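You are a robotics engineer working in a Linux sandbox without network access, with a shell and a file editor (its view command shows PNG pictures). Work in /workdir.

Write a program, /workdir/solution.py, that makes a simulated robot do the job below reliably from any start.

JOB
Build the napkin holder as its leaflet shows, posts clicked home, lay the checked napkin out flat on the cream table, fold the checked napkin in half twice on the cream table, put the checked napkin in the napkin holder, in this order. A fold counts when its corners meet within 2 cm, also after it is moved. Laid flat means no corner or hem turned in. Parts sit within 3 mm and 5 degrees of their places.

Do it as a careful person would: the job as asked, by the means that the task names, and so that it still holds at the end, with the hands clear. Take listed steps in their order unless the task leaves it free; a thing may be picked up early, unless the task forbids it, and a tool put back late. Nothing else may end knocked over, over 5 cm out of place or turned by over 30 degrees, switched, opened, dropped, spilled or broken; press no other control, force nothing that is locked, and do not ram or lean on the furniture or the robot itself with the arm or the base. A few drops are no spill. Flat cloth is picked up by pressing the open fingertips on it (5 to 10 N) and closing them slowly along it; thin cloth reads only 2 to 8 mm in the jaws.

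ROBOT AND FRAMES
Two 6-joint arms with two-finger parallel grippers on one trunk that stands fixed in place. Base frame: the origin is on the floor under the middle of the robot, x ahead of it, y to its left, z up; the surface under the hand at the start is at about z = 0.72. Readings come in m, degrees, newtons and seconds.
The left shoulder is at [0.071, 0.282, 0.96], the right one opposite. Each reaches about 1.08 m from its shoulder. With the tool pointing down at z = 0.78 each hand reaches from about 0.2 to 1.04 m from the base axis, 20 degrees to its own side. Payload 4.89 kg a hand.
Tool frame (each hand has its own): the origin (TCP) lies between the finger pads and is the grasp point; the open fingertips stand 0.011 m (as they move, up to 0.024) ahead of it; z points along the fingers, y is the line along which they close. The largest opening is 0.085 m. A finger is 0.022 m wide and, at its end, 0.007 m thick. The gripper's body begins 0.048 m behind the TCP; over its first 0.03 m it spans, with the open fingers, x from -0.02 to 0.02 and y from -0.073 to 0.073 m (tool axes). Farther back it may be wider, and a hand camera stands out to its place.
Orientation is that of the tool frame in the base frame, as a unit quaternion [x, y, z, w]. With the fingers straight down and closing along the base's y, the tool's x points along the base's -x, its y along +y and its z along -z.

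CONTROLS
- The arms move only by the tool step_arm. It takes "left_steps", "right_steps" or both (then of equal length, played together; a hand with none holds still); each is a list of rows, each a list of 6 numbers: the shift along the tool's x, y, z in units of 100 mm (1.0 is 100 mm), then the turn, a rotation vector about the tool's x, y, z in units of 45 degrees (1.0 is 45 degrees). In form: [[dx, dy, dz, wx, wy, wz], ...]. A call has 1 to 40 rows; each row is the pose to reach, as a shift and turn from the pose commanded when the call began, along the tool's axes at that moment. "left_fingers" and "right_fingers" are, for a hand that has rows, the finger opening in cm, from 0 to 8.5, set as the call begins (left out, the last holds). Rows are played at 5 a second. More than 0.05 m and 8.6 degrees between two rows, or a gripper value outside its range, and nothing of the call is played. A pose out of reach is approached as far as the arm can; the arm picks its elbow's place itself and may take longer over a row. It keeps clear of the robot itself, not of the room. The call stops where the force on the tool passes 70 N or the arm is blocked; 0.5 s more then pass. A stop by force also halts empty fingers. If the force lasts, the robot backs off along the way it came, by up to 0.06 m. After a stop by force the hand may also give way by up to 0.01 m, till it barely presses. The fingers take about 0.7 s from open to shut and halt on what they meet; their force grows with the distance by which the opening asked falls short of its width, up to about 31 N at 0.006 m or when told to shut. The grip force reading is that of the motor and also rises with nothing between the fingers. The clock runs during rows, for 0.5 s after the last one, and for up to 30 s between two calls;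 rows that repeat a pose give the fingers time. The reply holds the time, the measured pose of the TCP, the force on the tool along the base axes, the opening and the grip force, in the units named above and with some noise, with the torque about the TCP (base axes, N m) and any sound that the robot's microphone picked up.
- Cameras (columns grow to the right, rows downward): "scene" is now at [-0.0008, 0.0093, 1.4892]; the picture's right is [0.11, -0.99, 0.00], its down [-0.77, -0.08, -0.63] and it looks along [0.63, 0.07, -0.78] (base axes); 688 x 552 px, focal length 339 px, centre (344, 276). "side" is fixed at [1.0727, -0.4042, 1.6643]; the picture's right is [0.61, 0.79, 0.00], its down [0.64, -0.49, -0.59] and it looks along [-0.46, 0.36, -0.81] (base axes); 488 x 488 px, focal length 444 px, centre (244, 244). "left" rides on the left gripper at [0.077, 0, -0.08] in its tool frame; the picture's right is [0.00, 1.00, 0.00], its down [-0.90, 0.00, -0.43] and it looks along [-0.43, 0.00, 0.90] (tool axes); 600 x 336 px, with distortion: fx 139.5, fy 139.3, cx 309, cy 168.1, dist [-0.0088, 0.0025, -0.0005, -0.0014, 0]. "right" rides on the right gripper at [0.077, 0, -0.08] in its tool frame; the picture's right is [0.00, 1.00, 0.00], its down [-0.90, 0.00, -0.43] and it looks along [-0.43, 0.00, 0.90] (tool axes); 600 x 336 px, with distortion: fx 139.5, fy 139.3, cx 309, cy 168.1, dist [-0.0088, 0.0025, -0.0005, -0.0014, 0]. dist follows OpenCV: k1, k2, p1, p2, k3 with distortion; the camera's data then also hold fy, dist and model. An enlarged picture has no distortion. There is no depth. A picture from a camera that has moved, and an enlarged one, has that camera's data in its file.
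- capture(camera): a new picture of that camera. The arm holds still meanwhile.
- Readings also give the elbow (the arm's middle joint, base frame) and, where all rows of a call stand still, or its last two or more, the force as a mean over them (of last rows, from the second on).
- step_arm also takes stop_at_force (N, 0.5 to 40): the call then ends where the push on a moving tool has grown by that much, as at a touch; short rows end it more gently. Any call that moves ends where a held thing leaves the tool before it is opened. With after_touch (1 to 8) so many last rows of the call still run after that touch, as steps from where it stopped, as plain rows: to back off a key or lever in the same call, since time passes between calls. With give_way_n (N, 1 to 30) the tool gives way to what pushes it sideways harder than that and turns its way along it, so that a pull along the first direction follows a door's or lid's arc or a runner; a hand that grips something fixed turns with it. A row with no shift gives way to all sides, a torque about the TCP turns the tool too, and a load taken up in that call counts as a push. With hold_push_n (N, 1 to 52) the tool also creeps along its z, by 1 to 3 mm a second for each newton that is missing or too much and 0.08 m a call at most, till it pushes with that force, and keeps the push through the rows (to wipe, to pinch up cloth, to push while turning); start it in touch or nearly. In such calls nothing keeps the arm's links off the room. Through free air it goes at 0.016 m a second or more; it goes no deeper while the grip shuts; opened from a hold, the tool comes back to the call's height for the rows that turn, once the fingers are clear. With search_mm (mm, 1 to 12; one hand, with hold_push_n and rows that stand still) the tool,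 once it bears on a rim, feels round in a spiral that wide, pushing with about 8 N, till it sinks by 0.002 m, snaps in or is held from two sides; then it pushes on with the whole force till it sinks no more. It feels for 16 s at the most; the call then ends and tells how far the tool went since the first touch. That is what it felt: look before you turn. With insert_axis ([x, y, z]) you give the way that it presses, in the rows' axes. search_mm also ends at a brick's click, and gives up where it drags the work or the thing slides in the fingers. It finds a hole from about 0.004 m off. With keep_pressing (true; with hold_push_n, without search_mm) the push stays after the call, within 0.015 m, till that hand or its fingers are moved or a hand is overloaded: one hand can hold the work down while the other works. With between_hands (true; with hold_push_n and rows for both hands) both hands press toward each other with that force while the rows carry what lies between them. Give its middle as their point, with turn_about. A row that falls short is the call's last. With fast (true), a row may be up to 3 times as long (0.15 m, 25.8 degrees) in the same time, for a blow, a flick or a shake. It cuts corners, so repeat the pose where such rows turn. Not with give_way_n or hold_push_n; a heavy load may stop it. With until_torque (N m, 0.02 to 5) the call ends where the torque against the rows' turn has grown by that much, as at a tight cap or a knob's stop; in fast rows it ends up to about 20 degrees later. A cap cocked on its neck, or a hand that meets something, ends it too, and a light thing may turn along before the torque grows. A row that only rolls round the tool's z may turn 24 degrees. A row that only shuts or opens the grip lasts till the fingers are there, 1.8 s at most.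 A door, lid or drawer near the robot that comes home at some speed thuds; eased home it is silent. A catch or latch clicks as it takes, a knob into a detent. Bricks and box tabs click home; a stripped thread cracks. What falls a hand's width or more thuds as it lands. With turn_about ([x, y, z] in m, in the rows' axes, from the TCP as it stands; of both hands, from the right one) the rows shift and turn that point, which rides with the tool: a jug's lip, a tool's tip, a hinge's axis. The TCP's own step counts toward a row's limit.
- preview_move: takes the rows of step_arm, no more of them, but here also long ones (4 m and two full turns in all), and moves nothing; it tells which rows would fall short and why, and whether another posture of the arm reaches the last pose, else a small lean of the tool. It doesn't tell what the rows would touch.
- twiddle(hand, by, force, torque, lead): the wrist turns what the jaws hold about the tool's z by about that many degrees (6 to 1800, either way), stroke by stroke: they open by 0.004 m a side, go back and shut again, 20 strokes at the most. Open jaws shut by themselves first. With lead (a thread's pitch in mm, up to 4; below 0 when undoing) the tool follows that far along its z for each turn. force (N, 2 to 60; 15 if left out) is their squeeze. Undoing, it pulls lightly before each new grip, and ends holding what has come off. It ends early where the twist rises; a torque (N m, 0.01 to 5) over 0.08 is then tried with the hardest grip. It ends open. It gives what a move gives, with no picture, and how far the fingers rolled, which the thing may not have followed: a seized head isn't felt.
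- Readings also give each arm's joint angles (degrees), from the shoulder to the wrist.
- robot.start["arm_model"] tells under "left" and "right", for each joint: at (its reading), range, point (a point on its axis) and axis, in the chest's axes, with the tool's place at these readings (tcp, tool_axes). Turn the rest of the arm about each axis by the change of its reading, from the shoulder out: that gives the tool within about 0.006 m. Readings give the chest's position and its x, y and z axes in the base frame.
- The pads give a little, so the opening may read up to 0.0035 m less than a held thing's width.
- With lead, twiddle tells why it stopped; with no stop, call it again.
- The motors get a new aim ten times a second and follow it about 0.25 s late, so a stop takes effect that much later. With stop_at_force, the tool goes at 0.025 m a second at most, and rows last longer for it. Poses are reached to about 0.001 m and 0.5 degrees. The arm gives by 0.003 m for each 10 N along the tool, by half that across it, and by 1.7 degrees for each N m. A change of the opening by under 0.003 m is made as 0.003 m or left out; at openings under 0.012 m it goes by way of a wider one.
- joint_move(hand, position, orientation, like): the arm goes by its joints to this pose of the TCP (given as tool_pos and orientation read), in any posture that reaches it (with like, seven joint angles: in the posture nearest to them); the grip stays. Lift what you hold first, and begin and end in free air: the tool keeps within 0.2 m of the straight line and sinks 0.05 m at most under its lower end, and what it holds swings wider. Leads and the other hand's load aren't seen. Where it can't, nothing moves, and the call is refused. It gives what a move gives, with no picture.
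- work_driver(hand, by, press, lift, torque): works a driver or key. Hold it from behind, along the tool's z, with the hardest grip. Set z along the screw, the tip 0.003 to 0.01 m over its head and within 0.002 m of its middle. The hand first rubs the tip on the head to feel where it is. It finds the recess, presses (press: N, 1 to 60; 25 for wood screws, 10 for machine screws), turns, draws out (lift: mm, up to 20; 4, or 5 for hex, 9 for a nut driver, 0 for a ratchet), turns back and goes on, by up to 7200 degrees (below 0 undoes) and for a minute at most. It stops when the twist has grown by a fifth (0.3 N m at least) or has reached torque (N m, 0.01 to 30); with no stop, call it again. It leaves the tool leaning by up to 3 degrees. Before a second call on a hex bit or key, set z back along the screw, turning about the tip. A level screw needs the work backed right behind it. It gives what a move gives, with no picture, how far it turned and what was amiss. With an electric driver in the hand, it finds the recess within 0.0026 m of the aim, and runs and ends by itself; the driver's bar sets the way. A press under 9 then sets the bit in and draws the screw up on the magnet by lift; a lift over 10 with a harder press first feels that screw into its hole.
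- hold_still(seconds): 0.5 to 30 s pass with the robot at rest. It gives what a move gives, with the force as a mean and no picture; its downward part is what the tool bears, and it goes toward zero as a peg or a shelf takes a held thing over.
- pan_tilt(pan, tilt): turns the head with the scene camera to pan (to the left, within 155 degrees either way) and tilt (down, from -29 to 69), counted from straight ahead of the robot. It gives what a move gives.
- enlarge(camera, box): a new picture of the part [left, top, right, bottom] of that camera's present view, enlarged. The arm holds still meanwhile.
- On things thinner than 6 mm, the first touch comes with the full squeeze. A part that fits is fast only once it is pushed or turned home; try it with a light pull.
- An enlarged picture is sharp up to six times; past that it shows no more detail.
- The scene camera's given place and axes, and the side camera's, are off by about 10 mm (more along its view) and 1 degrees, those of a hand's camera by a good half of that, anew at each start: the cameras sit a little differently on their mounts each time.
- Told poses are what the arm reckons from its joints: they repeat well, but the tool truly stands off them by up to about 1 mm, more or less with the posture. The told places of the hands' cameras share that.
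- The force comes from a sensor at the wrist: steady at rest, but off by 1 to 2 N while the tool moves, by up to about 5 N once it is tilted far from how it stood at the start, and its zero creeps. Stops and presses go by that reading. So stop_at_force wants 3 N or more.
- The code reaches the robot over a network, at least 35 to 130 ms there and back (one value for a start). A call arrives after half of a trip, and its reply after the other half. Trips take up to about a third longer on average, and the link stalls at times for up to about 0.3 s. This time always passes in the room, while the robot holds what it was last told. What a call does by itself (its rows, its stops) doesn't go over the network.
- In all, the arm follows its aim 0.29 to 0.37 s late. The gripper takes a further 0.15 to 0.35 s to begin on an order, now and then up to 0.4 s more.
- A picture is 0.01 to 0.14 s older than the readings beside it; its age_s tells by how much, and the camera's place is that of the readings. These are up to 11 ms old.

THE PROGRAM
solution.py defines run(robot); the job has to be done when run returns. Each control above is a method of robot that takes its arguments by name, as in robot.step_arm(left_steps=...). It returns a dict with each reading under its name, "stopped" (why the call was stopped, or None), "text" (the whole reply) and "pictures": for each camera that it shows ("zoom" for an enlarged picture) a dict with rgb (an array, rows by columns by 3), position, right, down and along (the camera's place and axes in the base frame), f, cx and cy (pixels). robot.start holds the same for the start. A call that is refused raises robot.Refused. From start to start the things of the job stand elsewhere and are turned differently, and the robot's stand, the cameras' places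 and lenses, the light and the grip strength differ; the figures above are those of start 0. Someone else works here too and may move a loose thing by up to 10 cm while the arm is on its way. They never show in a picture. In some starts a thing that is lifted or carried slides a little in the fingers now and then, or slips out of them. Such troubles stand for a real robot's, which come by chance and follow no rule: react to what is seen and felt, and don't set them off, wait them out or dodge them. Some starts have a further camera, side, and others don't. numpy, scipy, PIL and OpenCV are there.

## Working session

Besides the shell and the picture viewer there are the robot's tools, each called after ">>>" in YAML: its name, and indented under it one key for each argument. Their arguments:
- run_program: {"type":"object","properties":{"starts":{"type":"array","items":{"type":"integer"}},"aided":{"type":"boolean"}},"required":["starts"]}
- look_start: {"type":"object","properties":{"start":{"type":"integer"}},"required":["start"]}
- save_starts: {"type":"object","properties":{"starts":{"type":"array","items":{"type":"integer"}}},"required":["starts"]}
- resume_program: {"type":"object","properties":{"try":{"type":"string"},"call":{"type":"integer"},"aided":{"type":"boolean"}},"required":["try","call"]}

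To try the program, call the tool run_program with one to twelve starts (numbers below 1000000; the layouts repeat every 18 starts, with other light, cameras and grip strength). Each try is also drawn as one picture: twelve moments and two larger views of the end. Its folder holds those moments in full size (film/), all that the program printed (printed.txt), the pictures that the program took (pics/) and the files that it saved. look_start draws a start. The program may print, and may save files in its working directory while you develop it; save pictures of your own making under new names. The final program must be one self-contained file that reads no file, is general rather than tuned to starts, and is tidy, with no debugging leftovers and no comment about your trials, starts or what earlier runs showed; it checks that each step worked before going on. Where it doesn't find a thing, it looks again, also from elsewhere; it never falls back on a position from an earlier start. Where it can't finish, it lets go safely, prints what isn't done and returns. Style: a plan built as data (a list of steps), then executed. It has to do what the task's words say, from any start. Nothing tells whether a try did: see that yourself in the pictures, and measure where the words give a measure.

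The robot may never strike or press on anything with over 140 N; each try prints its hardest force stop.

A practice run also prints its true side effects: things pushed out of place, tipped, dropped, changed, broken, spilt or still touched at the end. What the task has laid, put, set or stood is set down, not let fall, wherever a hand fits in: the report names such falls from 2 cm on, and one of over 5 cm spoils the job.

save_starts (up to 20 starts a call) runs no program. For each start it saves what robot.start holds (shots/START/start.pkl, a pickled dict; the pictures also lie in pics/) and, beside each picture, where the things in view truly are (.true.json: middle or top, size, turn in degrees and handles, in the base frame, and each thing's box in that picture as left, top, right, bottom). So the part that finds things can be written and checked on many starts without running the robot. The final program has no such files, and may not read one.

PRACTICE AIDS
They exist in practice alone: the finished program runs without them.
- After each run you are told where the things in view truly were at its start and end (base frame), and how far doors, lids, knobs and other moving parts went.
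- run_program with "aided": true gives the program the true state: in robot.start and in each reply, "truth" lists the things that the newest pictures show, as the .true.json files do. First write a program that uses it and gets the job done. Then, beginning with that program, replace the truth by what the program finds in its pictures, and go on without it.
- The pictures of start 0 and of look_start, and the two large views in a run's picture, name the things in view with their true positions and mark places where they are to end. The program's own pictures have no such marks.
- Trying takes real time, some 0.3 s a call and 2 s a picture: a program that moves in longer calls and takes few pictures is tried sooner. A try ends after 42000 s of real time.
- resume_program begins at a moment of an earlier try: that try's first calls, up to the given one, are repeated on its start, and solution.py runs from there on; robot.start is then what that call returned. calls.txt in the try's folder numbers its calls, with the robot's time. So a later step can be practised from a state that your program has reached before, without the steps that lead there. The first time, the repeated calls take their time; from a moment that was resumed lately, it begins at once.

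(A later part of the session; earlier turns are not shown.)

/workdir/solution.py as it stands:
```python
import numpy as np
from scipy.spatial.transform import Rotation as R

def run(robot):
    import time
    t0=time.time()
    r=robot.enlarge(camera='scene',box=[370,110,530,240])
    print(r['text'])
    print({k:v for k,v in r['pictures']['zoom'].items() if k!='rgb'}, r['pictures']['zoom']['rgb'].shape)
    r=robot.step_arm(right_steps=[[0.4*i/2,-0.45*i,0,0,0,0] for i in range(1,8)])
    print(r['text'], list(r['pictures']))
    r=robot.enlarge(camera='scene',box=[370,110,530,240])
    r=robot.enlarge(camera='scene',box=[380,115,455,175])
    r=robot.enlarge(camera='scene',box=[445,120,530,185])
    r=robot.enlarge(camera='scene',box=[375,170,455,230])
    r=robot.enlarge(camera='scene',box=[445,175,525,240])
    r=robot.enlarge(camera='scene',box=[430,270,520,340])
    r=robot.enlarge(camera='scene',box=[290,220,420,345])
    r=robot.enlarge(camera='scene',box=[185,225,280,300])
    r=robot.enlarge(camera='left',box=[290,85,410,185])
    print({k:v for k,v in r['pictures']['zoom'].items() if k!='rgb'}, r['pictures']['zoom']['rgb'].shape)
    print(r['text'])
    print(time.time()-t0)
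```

View /workdir/tmp/a.png

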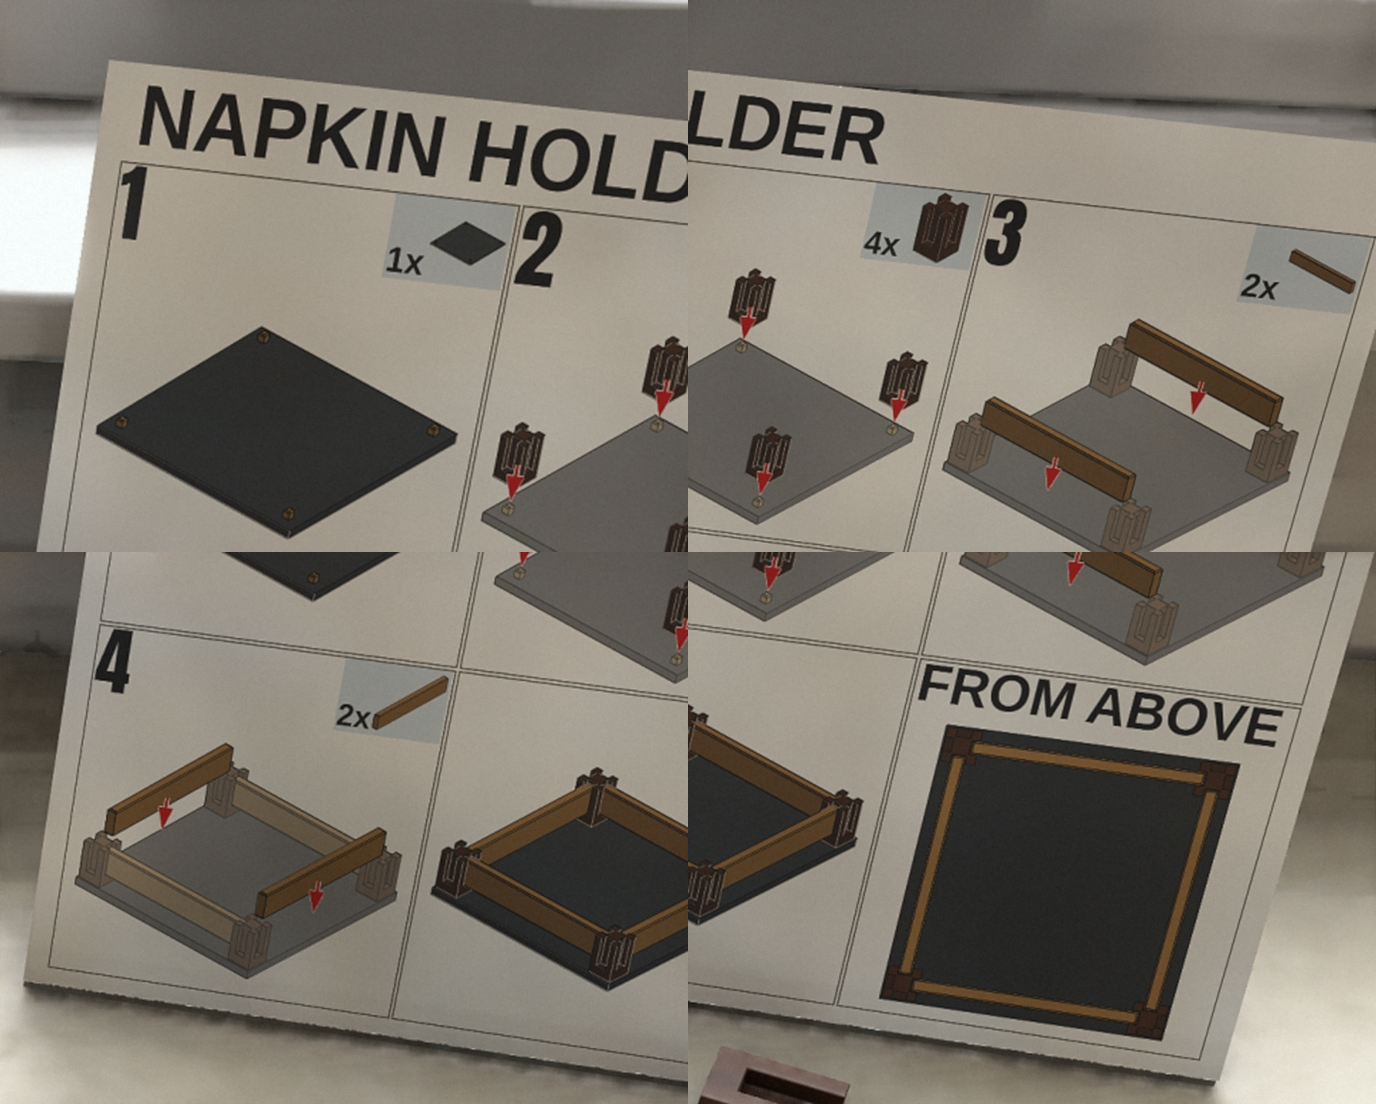

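View /workdir/tmp/b.png

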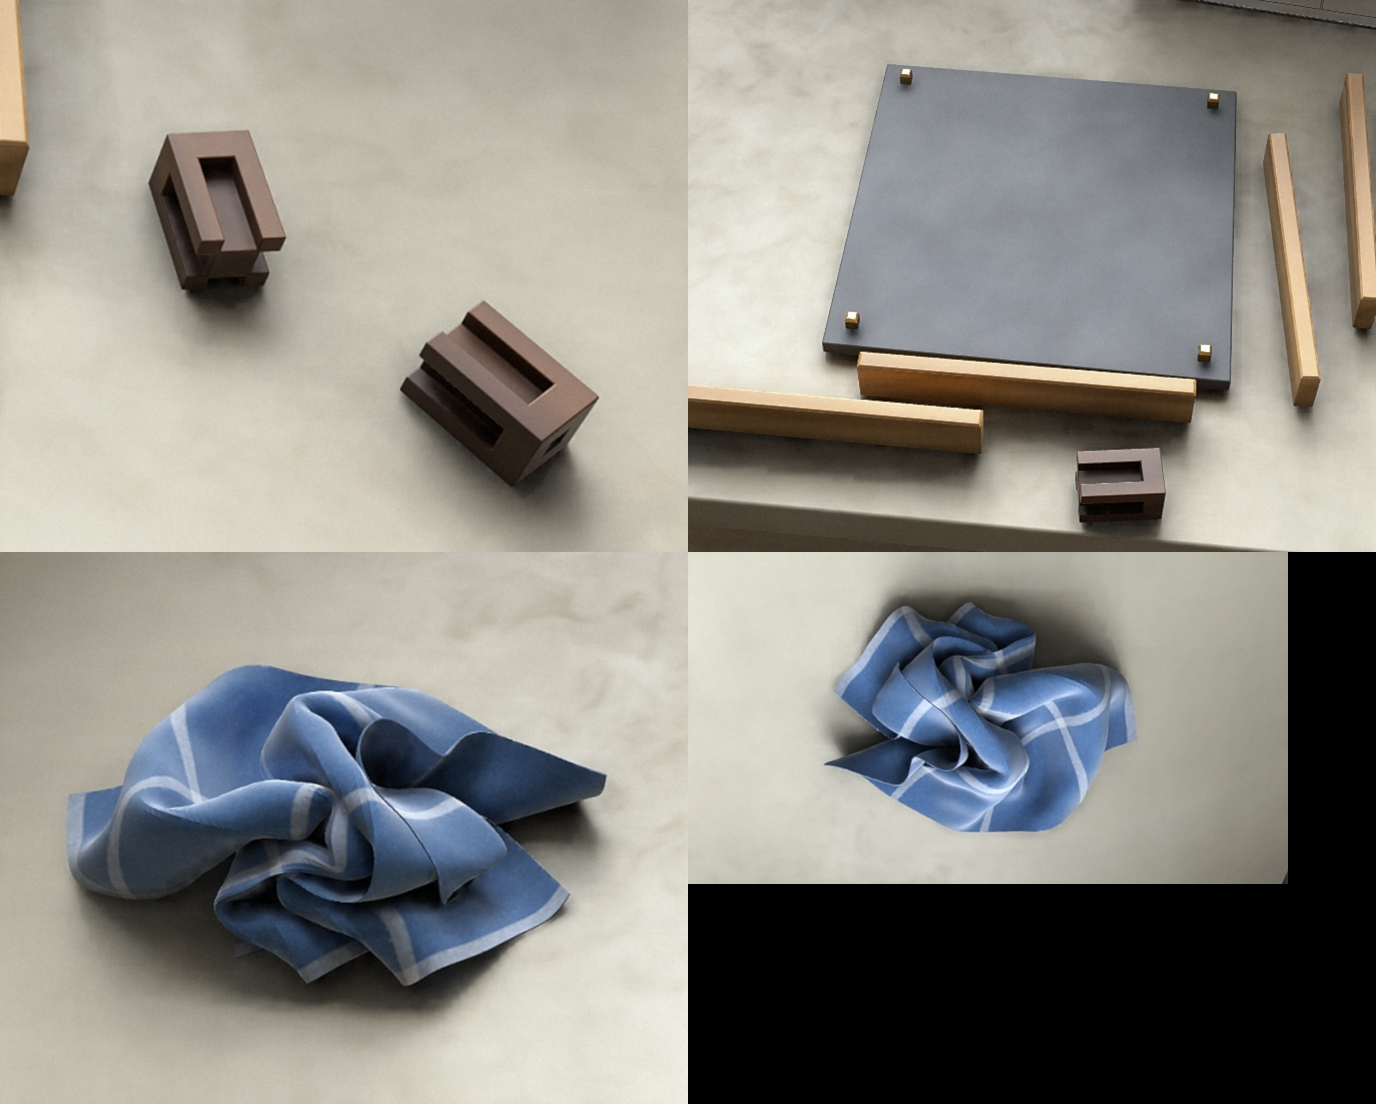

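```bash
mkdir -p /workdir/src && cd /workdir
cat > src/dev0.py <<'EOF'
import numpy as np, pickle, time, cv2
from scipy.spatial.transform import Rotation as Rot, Slerp
np.set_printoptions(precision=4, suppress=True, linewidth=150)
A=np.array
def unit(v):
    v=A(v,float); return v/np.linalg.norm(v)
def pose(p,R):
    T=np.eye(4); T[:3,:3]=R; T[:3,3]=p; return T
def rv(v): return Rot.from_rotvec(v).as_matrix()
DOWN=np.diag([-1.,1,-1])
def down(yaw=0,tilt=0):
    "yaw deg about base z; tilt deg about tool y (positive: fingers lean away from the camera side)"
    return rv([0,0,np.radians(yaw)])@rv([0,-np.radians(tilt),0])@DOWN
class Dev:
    def __init__(s,robot):
        s.r=robot; s.st=dict(robot.start); s.n=0; s.t0=time.time(); s.log=[]
    def call(s,name,**k):
        t=time.time()
        r=getattr(s.r,name)(**k); s.n+=1
        for a,b in r.items():
            if a not in('pictures',): s.st[a]=b
        s.last=r
        s.log.append((name,k,{a:b for a,b in r.items() if a!='pictures'}))
        if r.get('stopped'): print('  #',s.n,name,'STOPPED',r['stopped'])
        return r
    def T(s,h):
        return pose(s.st[h+'_tool_pos'],Rot.from_quat(s.st[h+'_orientation']).as_matrix())
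    def p(s,h): return A(s.st[h+'_tool_pos'])
    def go(s,paths,speed=0.04,fingers=None,hold=0,turn=8.0,**k):
        "paths: hand -> list of poses (same length); resampled together"
        hs=list(paths); cur={h:s.T(h) for h in hs}
        seq={h:[] for h in hs}; prev=dict(cur)
        for i in range(len(paths[hs[0]])):
            n=1
            for h in hs:
                a,b=prev[h],paths[h][i]
                n=max(n,int(np.ceil(np.linalg.norm(b[:3,3]-a[:3,3])/speed-1e-6)),int(np.ceil(np.degrees(Rot.from_matrix(a[:3,:3].T@b[:3,:3]).magnitude())/turn)))
            for h in hs:
                a,b=prev[h],paths[h][i]; w=Rot.from_matrix(a[:3,:3].T@b[:3,:3]).as_rotvec()
                for j in range(1,n+1):
                    seq[h].append(pose(a[:3,3]+(b[:3,3]-a[:3,3])*j/n,a[:3,:3]@rv(w*j/n)))
                prev[h]=b
        for h in hs: seq[h]+= [seq[h][-1]]*hold
        N=len(seq[hs[0]])
        for o in range(0,N,40):
            kw=dict(k)
            for h in hs:
                inv=np.linalg.inv(cur[h]); rows=[]
                for T in seq[h][o:o+40]:
                    D=inv@T; rows.append([float(x) for x in list(D[:3,3]*10)+list(Rot.from_matrix(D[:3,:3]).as_rotvec()/(np.pi/4))])
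                kw[h+'_steps']=rows; cur[h]=seq[h][min(o+40,N)-1]
                if fingers and h in fingers: kw[h+'_fingers']=fingers[h]
            r=s.call('step_arm',**kw)
            if r['stopped']: break
        return r
    def mv(s,h,p,R=None,f=None,**k):
        R=s.T(h)[:3,:3] if R is None else R
        return s.go({h:[pose(p,R)]},fingers=None if f is None else {h:f},**k)
    def stay(s,hs,n=3,f=None,**k):
        if isinstance(hs,str): hs=[hs]
        kw={h+'_steps':[[0]*6]*n for h in hs}
        if f is not None: kw.update({h+'_fingers':f for h in hs})
        return s.call('step_arm',**kw,**k)
    def show(s,h,tag=''):
        print(f"#{s.n} t={s.st['t']} real={time.time()-s.t0:.0f} {tag} {h} p={s.st[h+'_tool_pos']} F={s.st[h+'_ft_force']} open={s.st[h+'_opening']} grip={s.st[h+'_gripper_force']}", [l for l in s.last['text'].split('\n') if not l.startswith(('t:','left_','right_','chest','head','left j','right j'))])
    def nap(s):
        for t in s.st.get('truth',[]):
            if t['name']=='checked napkin': return t
    def zoom(s,cam,p,rad,info=None):
        "enlarge around world point p, radius rad (m)"
        if cam in('left','right'):
            c=s.r0[cam] if hasattr(s,'r0') and cam in s.r0 else dict(f=139.5,cx=309,cy=168)
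            T=s.T(cam); q=np.linalg.inv(T)@np.r_[p,1]; d=q[:3]-A([.077,0,-.08])
            v=A([d[1],d@A([-.903,0,-.43]),d@A([-.43,0,.903])]); W,H=600,336
        else:
            c=info or s.cams[cam]; d=A(p)-c['position']; v=A([d@c['right'],d@c['down'],d@c['along']]); H,W=c['rgb'].shape[:2]
        u=c['cx']+c['f']*v[0]/v[2]; w=c['cy']+c['f']*v[1]/v[2]; r=c['f']*rad/v[2]
        rx=min(r*W/H,W/2); r=min(r,H/2); u=np.clip(u,rx,W-rx); w=np.clip(w,r,H-r)
        return s.call('enlarge',camera=cam,box=[int(u-rx),int(w-r),int(u+rx),int(w+r)])['pictures']['zoom']
    def look(s,cam):
        if not hasattr(s,'cams'): s.cams={}
        s.cams[cam]=s.call('capture',camera=cam)['pictures'][cam]; return s.cams[cam]
EOF
cat > mk.py <<'EOF'
#!/usr/bin/env python3
import sys
open('/workdir/solution.py','w').write('\n'.join(open('/workdir/src/'+n+'.py').read() for n in sys.argv[1:]))
compile(open('/workdir/solution.py').read(),'solution.py','exec')
EOF
chmod +x mk.py
cat > mont.py <<'EOF'
#!/usr/bin/env python3
"""mont.py out cols scale files..."""
import sys,cv2,numpy as np,os
out,cols,sc=sys.argv[1],int(sys.argv[2]),float(sys.argv[3])
ims=[]
for f in sys.argv[4:]:
    i=cv2.imread(f); i=cv2.resize(i,None,fx=sc,fy=sc,interpolation=cv2.INTER_AREA)
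    cv2.putText(i,os.path.basename(f)[:-4],(3,14),0,0.45,(0,0,255),1); ims.append(i)
W=max(i.shape[1] for i in ims); rows=[]
for k in range(0,len(ims),cols):
    g=ims[k:k+cols]; H=max(i.shape[0] for i in g); r=np.zeros((H,W*cols,3),np.uint8)
    for j,i in enumerate(g): r[:i.shape[0],j*W:j*W+i.shape[1]]=i
    rows.append(r)
cv2.imwrite('/workdir/tmp/'+out+'.png',np.vstack(rows))
EOF
chmod +x mont.py
cat > src/e1.py <<'EOF'
def run(robot):
    d=Dev(robot); h='left'
    import os; print(os.getcwd(), os.listdir('.'), os.cpu_count())
    n=d.nap(); c=A(n['own_corners'][3]); print(n)
    d.call('pan_tilt',pan=0,tilt=50); d.look('scene')
    d.mv('right',[0.45,-0.5,1.1]); d.show('right')
    p=c+unit(A(n['centre'])-c)*0.015
    d.mv(h,[p[0],p[1],0.80],down(0),f=4); d.show(h)
    d.zoom(h,p,0.06)
    d.mv(h,[p[0],p[1],0.75]); d.show(h)
    d.mv(h,[p[0],p[1],0.72],speed=0.004,stop_at_force=4); d.show(h,'touch')
    d.stay(h,3,hold_push_n=7); d.show(h,'press')
    d.zoom(h,p,0.05)
    d.stay(h,6,f=0,hold_push_n=7); d.show(h,'shut')
    d.zoom(h,p,0.05)
    d.mv(h,[p[0],p[1],0.85],speed=0.03); d.show(h)
    d.zoom('scene',[p[0],p[1]-0.05,0.78],0.2); print(d.nap())
    d.mv(h,[0.58,0.05,1.27],speed=0.03,hold=5); d.show(h)
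    d.look('scene'); d.zoom('scene',[0.58,0.05,1.0],0.33); print(d.nap())
    d.look('side'); d.look('left')
    d.call('hold_still',seconds=2); d.show(h)
EOF
./mk.py dev0 e1
```

```text
(no output)
```

>>> run_program:
  starts: [4]
  aided: true

```text
start 4: the program ran to its end; ended at 21 s after 19 calls; force stops 0; side effects: nh napkin is still touched; picture: runs/003_start4/film.png
truly, at the start (base frame, m): oak slat middle [0.427, -0.317, 0.736], turned -87.0 degrees; oak slat middle [0.388, -0.315, 0.736], turned -93.0 degrees; oak slat middle [0.605, -0.526, 0.736], turned 5.0 degrees; oak slat middle [0.613, -0.565, 0.736], turned 0.0 degrees; grooved post middle [0.5, -0.647, 0.735], turned 38.0 degrees; grooved post middle [0.418, -0.613, 0.735], turned -121.0 degrees; grooved post middle [0.614, -0.704, 0.735], turned 95.0 degrees; grooved post middle [0.608, -0.634, 0.735], turned 73.0 degrees; checked napkin middle [0.578, 0.047, 0.739], its own corners [[0.524, 0.048, 0.728], [0.571, -0.053, 0.723], [0.582, 0.127, 0.744], [0.543, 0.164, 0.721]], 19% lying open; cream table top [0.685, -0.67, 0.72], turned -90.0 degrees; napkin holder top [0.59, -0.355, 0.732], turned -90.0 degrees; napkin holder middle [0.59, -0.355, 0.73], turned -90.0 degrees
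truly, at the end (base frame, m): oak slat middle [0.427, -0.317, 0.736], turned -87.0 degrees; oak slat middle [0.388, -0.315, 0.736], turned -93.0 degrees; oak slat middle [0.605, -0.526, 0.736], turned 5.0 degrees; oak slat middle [0.613, -0.565, 0.736], turned 0.0 degrees; grooved post middle [0.5, -0.647, 0.735], turned 38.0 degrees; grooved post middle [0.418, -0.613, 0.735], turned -121.0 degrees; grooved post middle [0.614, -0.704, 0.735], turned 95.0 degrees; grooved post middle [0.608, -0.634, 0.735], turned 73.0 degrees; checked napkin middle [0.597, 0.05, 1.054], its own corners [[0.525, 0.059, 0.946], [0.632, 0.024, 0.851], [0.547, 0.073, 1.008], [0.576, 0.052, 1.244]], 11% lying open; cream table top [0.685, -0.67, 0.72], turned -90.0 degrees; napkin holder top [0.59, -0.355, 0.732], turned -90.0 degrees; napkin holder middle [0.59, -0.355, 0.73], turned -90.0 degrees
/workdir/runs/003_start4 ['.link', 'solution.py', 'printed.txt', 'pics'] 2
{'name': 'checked napkin', 'centre': [0.578, 0.047, 0.739], 'corners': [[0.518, -0.012, 0.733], [0.619, -0.027, 0.727], [0.644, 0.132, 0.727], [0.526, 0.159, 0.733]], 'top_z': 0.78, 'own_corners': [[0.524, 0.048, 0.728], [0.571, -0.053, 0.723], [0.582, 0.127, 0.744], [0.543, 0.164, 0.721]], 'lies_open': 0.19}
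#3 t=2.6 real=2  right p=[0.4495, -0.5, 1.1005] F=[-0.5, 0.1, -0.4] open=0.0853 grip=0.2 []
#4 t=4.9 real=4  left p=[0.5479, 0.1497, 0.8002] F=[0.0, -0.1, 0.5] open=0.0396 grip=0.0 []
#6 t=6.0 real=7  left p=[0.5475, 0.1493, 0.7494] F=[-0.2, 0.7, 0.9] open=0.0396 grip=0.1 []
  # 7 step_arm STOPPED stopped in row 4 (left hand): the force on the tool changed by as much as was asked; the commanded pose now lies on the row's line, as far along as the tool got
#7 t=7.4 real=12 touch left p=[0.5474, 0.1497, 0.7444] F=[-0.1, 0.4, 1.7] open=0.0396 grip=0.1 ["stopped in row 4 (left hand): the force on the tool changed by as much as was asked; the commanded pose now lies on the row's line, as far along as the tool got"]
#8 t=8.7 real=17 press left p=[0.5476, 0.1501, 0.744] F=[-1.5, -0.8, 7.2] open=0.04 grip=1.3 []
#10 t=11.3 real=29 shut left p=[0.5482, 0.1492, 0.7458] F=[0.7, -1.4, 7.5] open=0.0029 grip=41.9 []
#12 t=12.9 real=39  left p=[0.547, 0.1508, 0.8481] F=[-0.1, 0.2, -0.6] open=0.0029 grip=41.5 []
{'name': 'checked napkin', 'centre': [0.58, 0.063, 0.75], 'corners': [[0.515, -0.008, 0.732], [0.631, -0.009, 0.729], [0.656, 0.15, 0.722], [0.518, 0.152, 0.823]], 'top_z': 0.838, 'own_corners': [[0.523, 0.045, 0.726], [0.567, -0.05, 0.723], [0.608, 0.151, 0.726], [0.541, 0.152, 0.822]], 'lies_open': 0.22}
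#14 t=17.7 real=59  left p=[0.5811, 0.0507, 1.2696] F=[-0.1, 0.1, -0.3] open=0.0029 grip=41.7 []
{'name': 'checked napkin', 'centre': [0.597, 0.05, 1.054], 'corners': [[0.525, 0.056, 0.946], [0.559, -0.009, 0.946], [0.693, 0.045, 0.937], [0.657, 0.112, 0.985]], 'top_z': 1.259, 'own_corners': [[0.525, 0.056, 0.946], [0.634, 0.023, 0.851], [0.546, 0.069, 1.008], [0.576, 0.052, 1.244]], 'lies_open': 0.12}
#19 t=20.6 real=71  left p=[0.5811, 0.0507, 1.2696] F=[0.1, 0.3, -0.4] open=0.0029 grip=41.8 []
```

```bash
cd /workdir/runs/003_start4; ls pics/*.png; ls -la . .link | head -30; ../../mont.py a 3 0.9 pics/005_zoom.png pics/009_zoom.png pics/011_zoom.png pics/013_zoom.png pics/016_zoom.png pics/017_side.png
```

```text
pics/000_left.png
pics/000_right.png
pics/000_scene.png
pics/000_side.png
pics/002_scene.png
pics/005_zoom.png
pics/010_zoom.png
pics/012_zoom.png
pics/015_zoom.png
pics/017_scene.png
pics/018_zoom.png
pics/019_side.png
pics/020_left.png
.:
total 980
drwxr-xr-x 4 agent agent   4096 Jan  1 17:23 .
drwxr-xr-x 4 agent agent   4096 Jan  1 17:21 ..
-rw-r--r-- 1 agent agent    336 Jan  1  1970 calls.txt
drwxr-xr-x 2 agent agent   4096 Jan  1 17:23 film
-rw-r--r-- 1 agent agent 968490 Jan  1  1970 film.png
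drwxr-xr-x 2 agent agent   4096 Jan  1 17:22 pics
-rw-r--r-- 1 agent agent   2208 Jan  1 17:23 printed.txt
-rw-r--r-- 1 agent agent   5306 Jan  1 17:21 solution.pyls: cannot access '.link': No such file or directory
[ WARN:0@0.016] global loadsave.cpp:275 findDecoder imread_('pics/009_zoom.png'): can't open/read file: check file path/integrity
Traceback (most recent call last):
  File "/workdir/runs/003_start4/../../mont.py", line 7, in <module>
    i=cv2.imread(f); i=cv2.resize(i,None,fx=sc,fy=sc,interpolation=cv2.INTER_AREA)
                       ~~~~~~~~~~^^^^^^^^^^^^^^^^^^^^^^^^^^^^^^^^^^^^^^^^^^^^^^^^^
cv2.error: OpenCV(4.12.0) /io/opencv/modules/imgproc/src/resize.cpp:4208: error: (-215:Assertion failed) !ssize.empty() in function 'resize'
```

View /workdir/tmp/a.png

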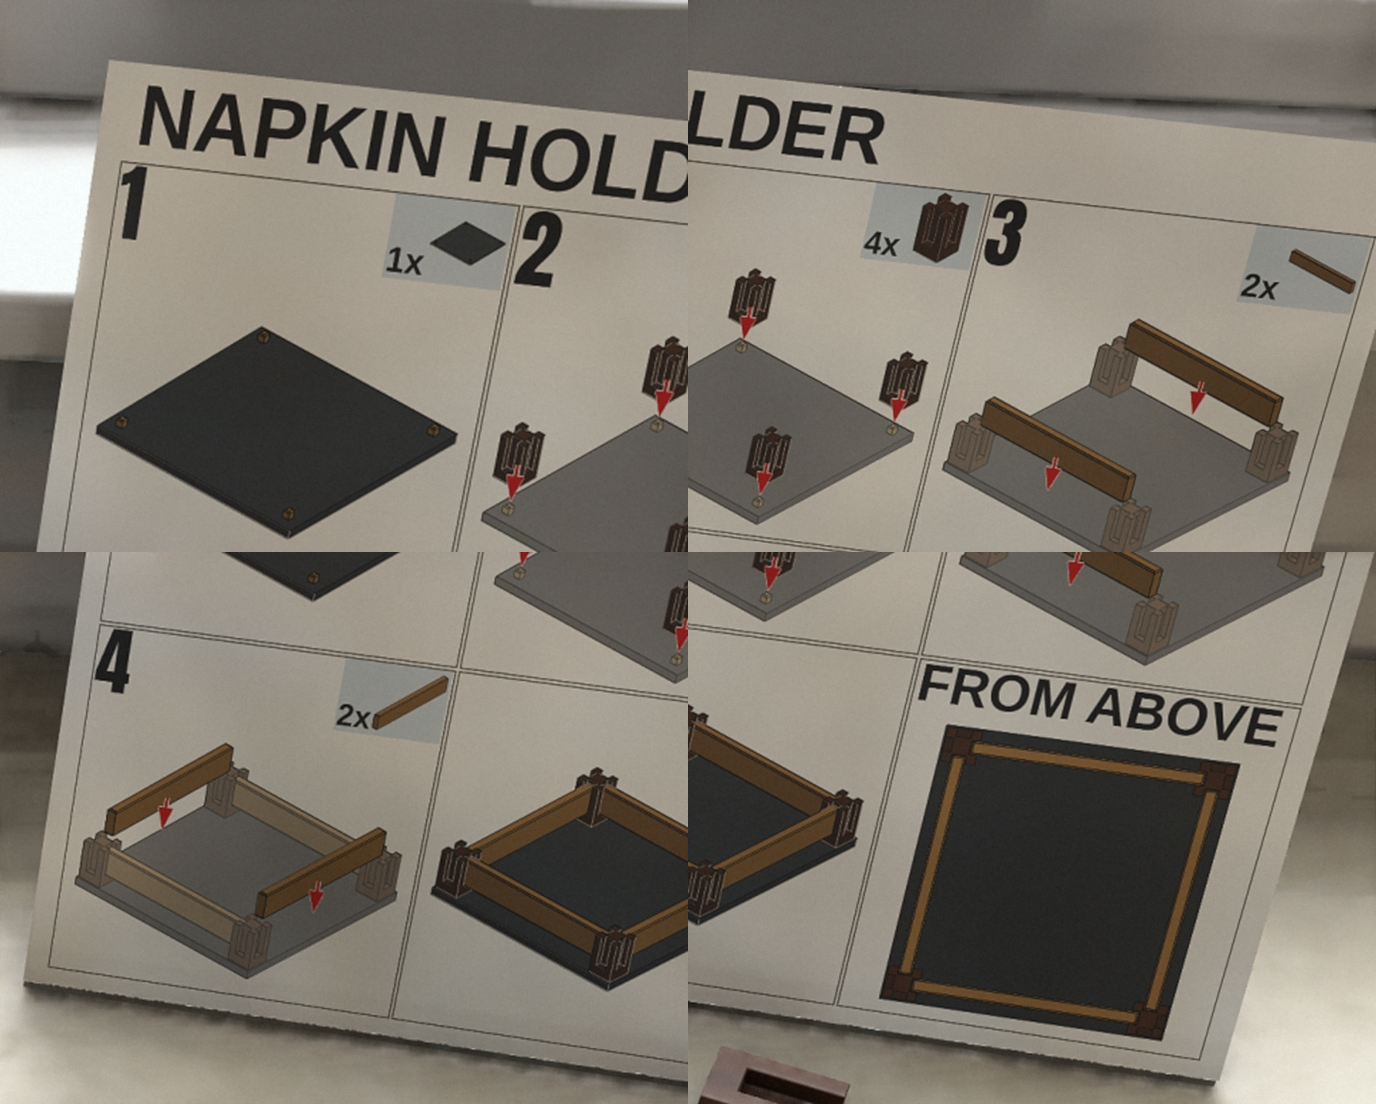

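```bash
cd /workdir/runs/003_start4; ../../mont.py a 3 0.8 pics/005_zoom.png pics/010_zoom.png pics/012_zoom.png pics/015_zoom.png pics/018_zoom.png pics/019_side.png
```

```text
(no output)
```

View /workdir/tmp/a.png

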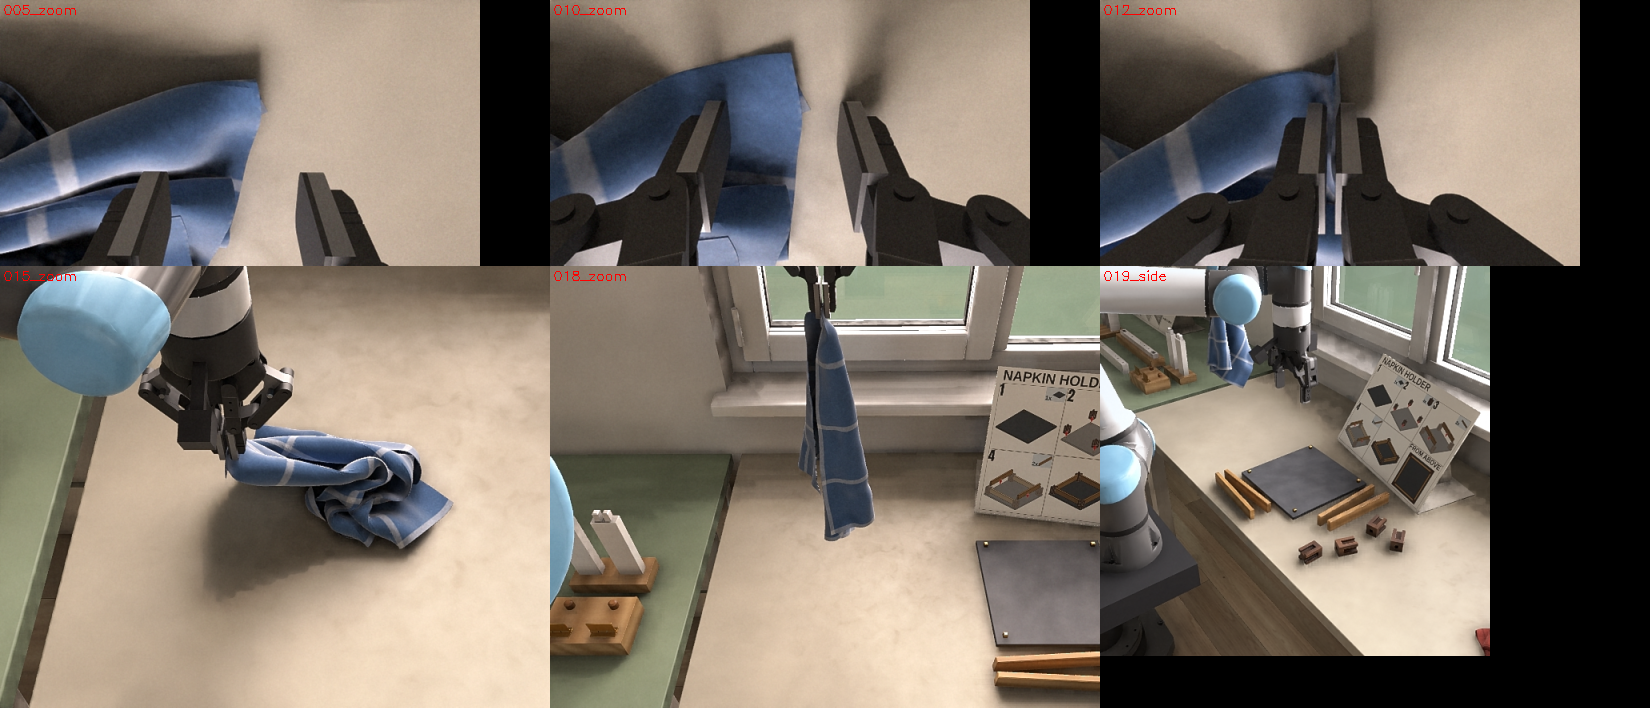

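```bash
cd /workdir
cat > src/e2.py <<'EOF'
def run(robot):
    d=Dev(robot); h='right'
    b=[t for t in d.st['truth'] if t['name']=='napkin holder' and 'top' in t][0]; c=A(b['top'])
    peg=c+[-0.112,-0.112,0]
    d.mv(h,[peg[0],peg[1],0.80],down(0),f=3); d.show(h)
    d.zoom(h,peg,0.03)
    d.mv(h,[peg[0],peg[1],0.765],down(0)); d.show(h)
    d.zoom(h,peg,0.025)
    d.mv(h,[peg[0],peg[1],0.78],down(0),f=0,hold=3); d.show(h)
    d.mv(h,[peg[0],peg[1],0.755],speed=0.002,stop_at_force=4); d.show(h,'peg top')
    d.mv(h,[peg[0],peg[1],0.78])
    p=c+[-0.05,0,0]
    d.mv(h,[p[0],p[1],0.78]); d.mv(h,[p[0],p[1],0.762])
    d.mv(h,[p[0],p[1],0.745],speed=0.002,stop_at_force=4); d.show(h,'base top')
    d.stay(h,4,hold_push_n=20); d.show(h,'press')
    for i in range(2):
        d.mv(h,d.p(h)+[0.0,0.04,0],speed=0.01,hold_push_n=20); d.show(h,'drag')
    d.mv(h,d.p(h)+[0,0,0.1]); d.look('scene')
    print([t for t in d.st['truth'] if t['name']=='napkin holder'])
    print(time.time())
EOF
./mk.py dev0 e2
```

```text
(no output)
```

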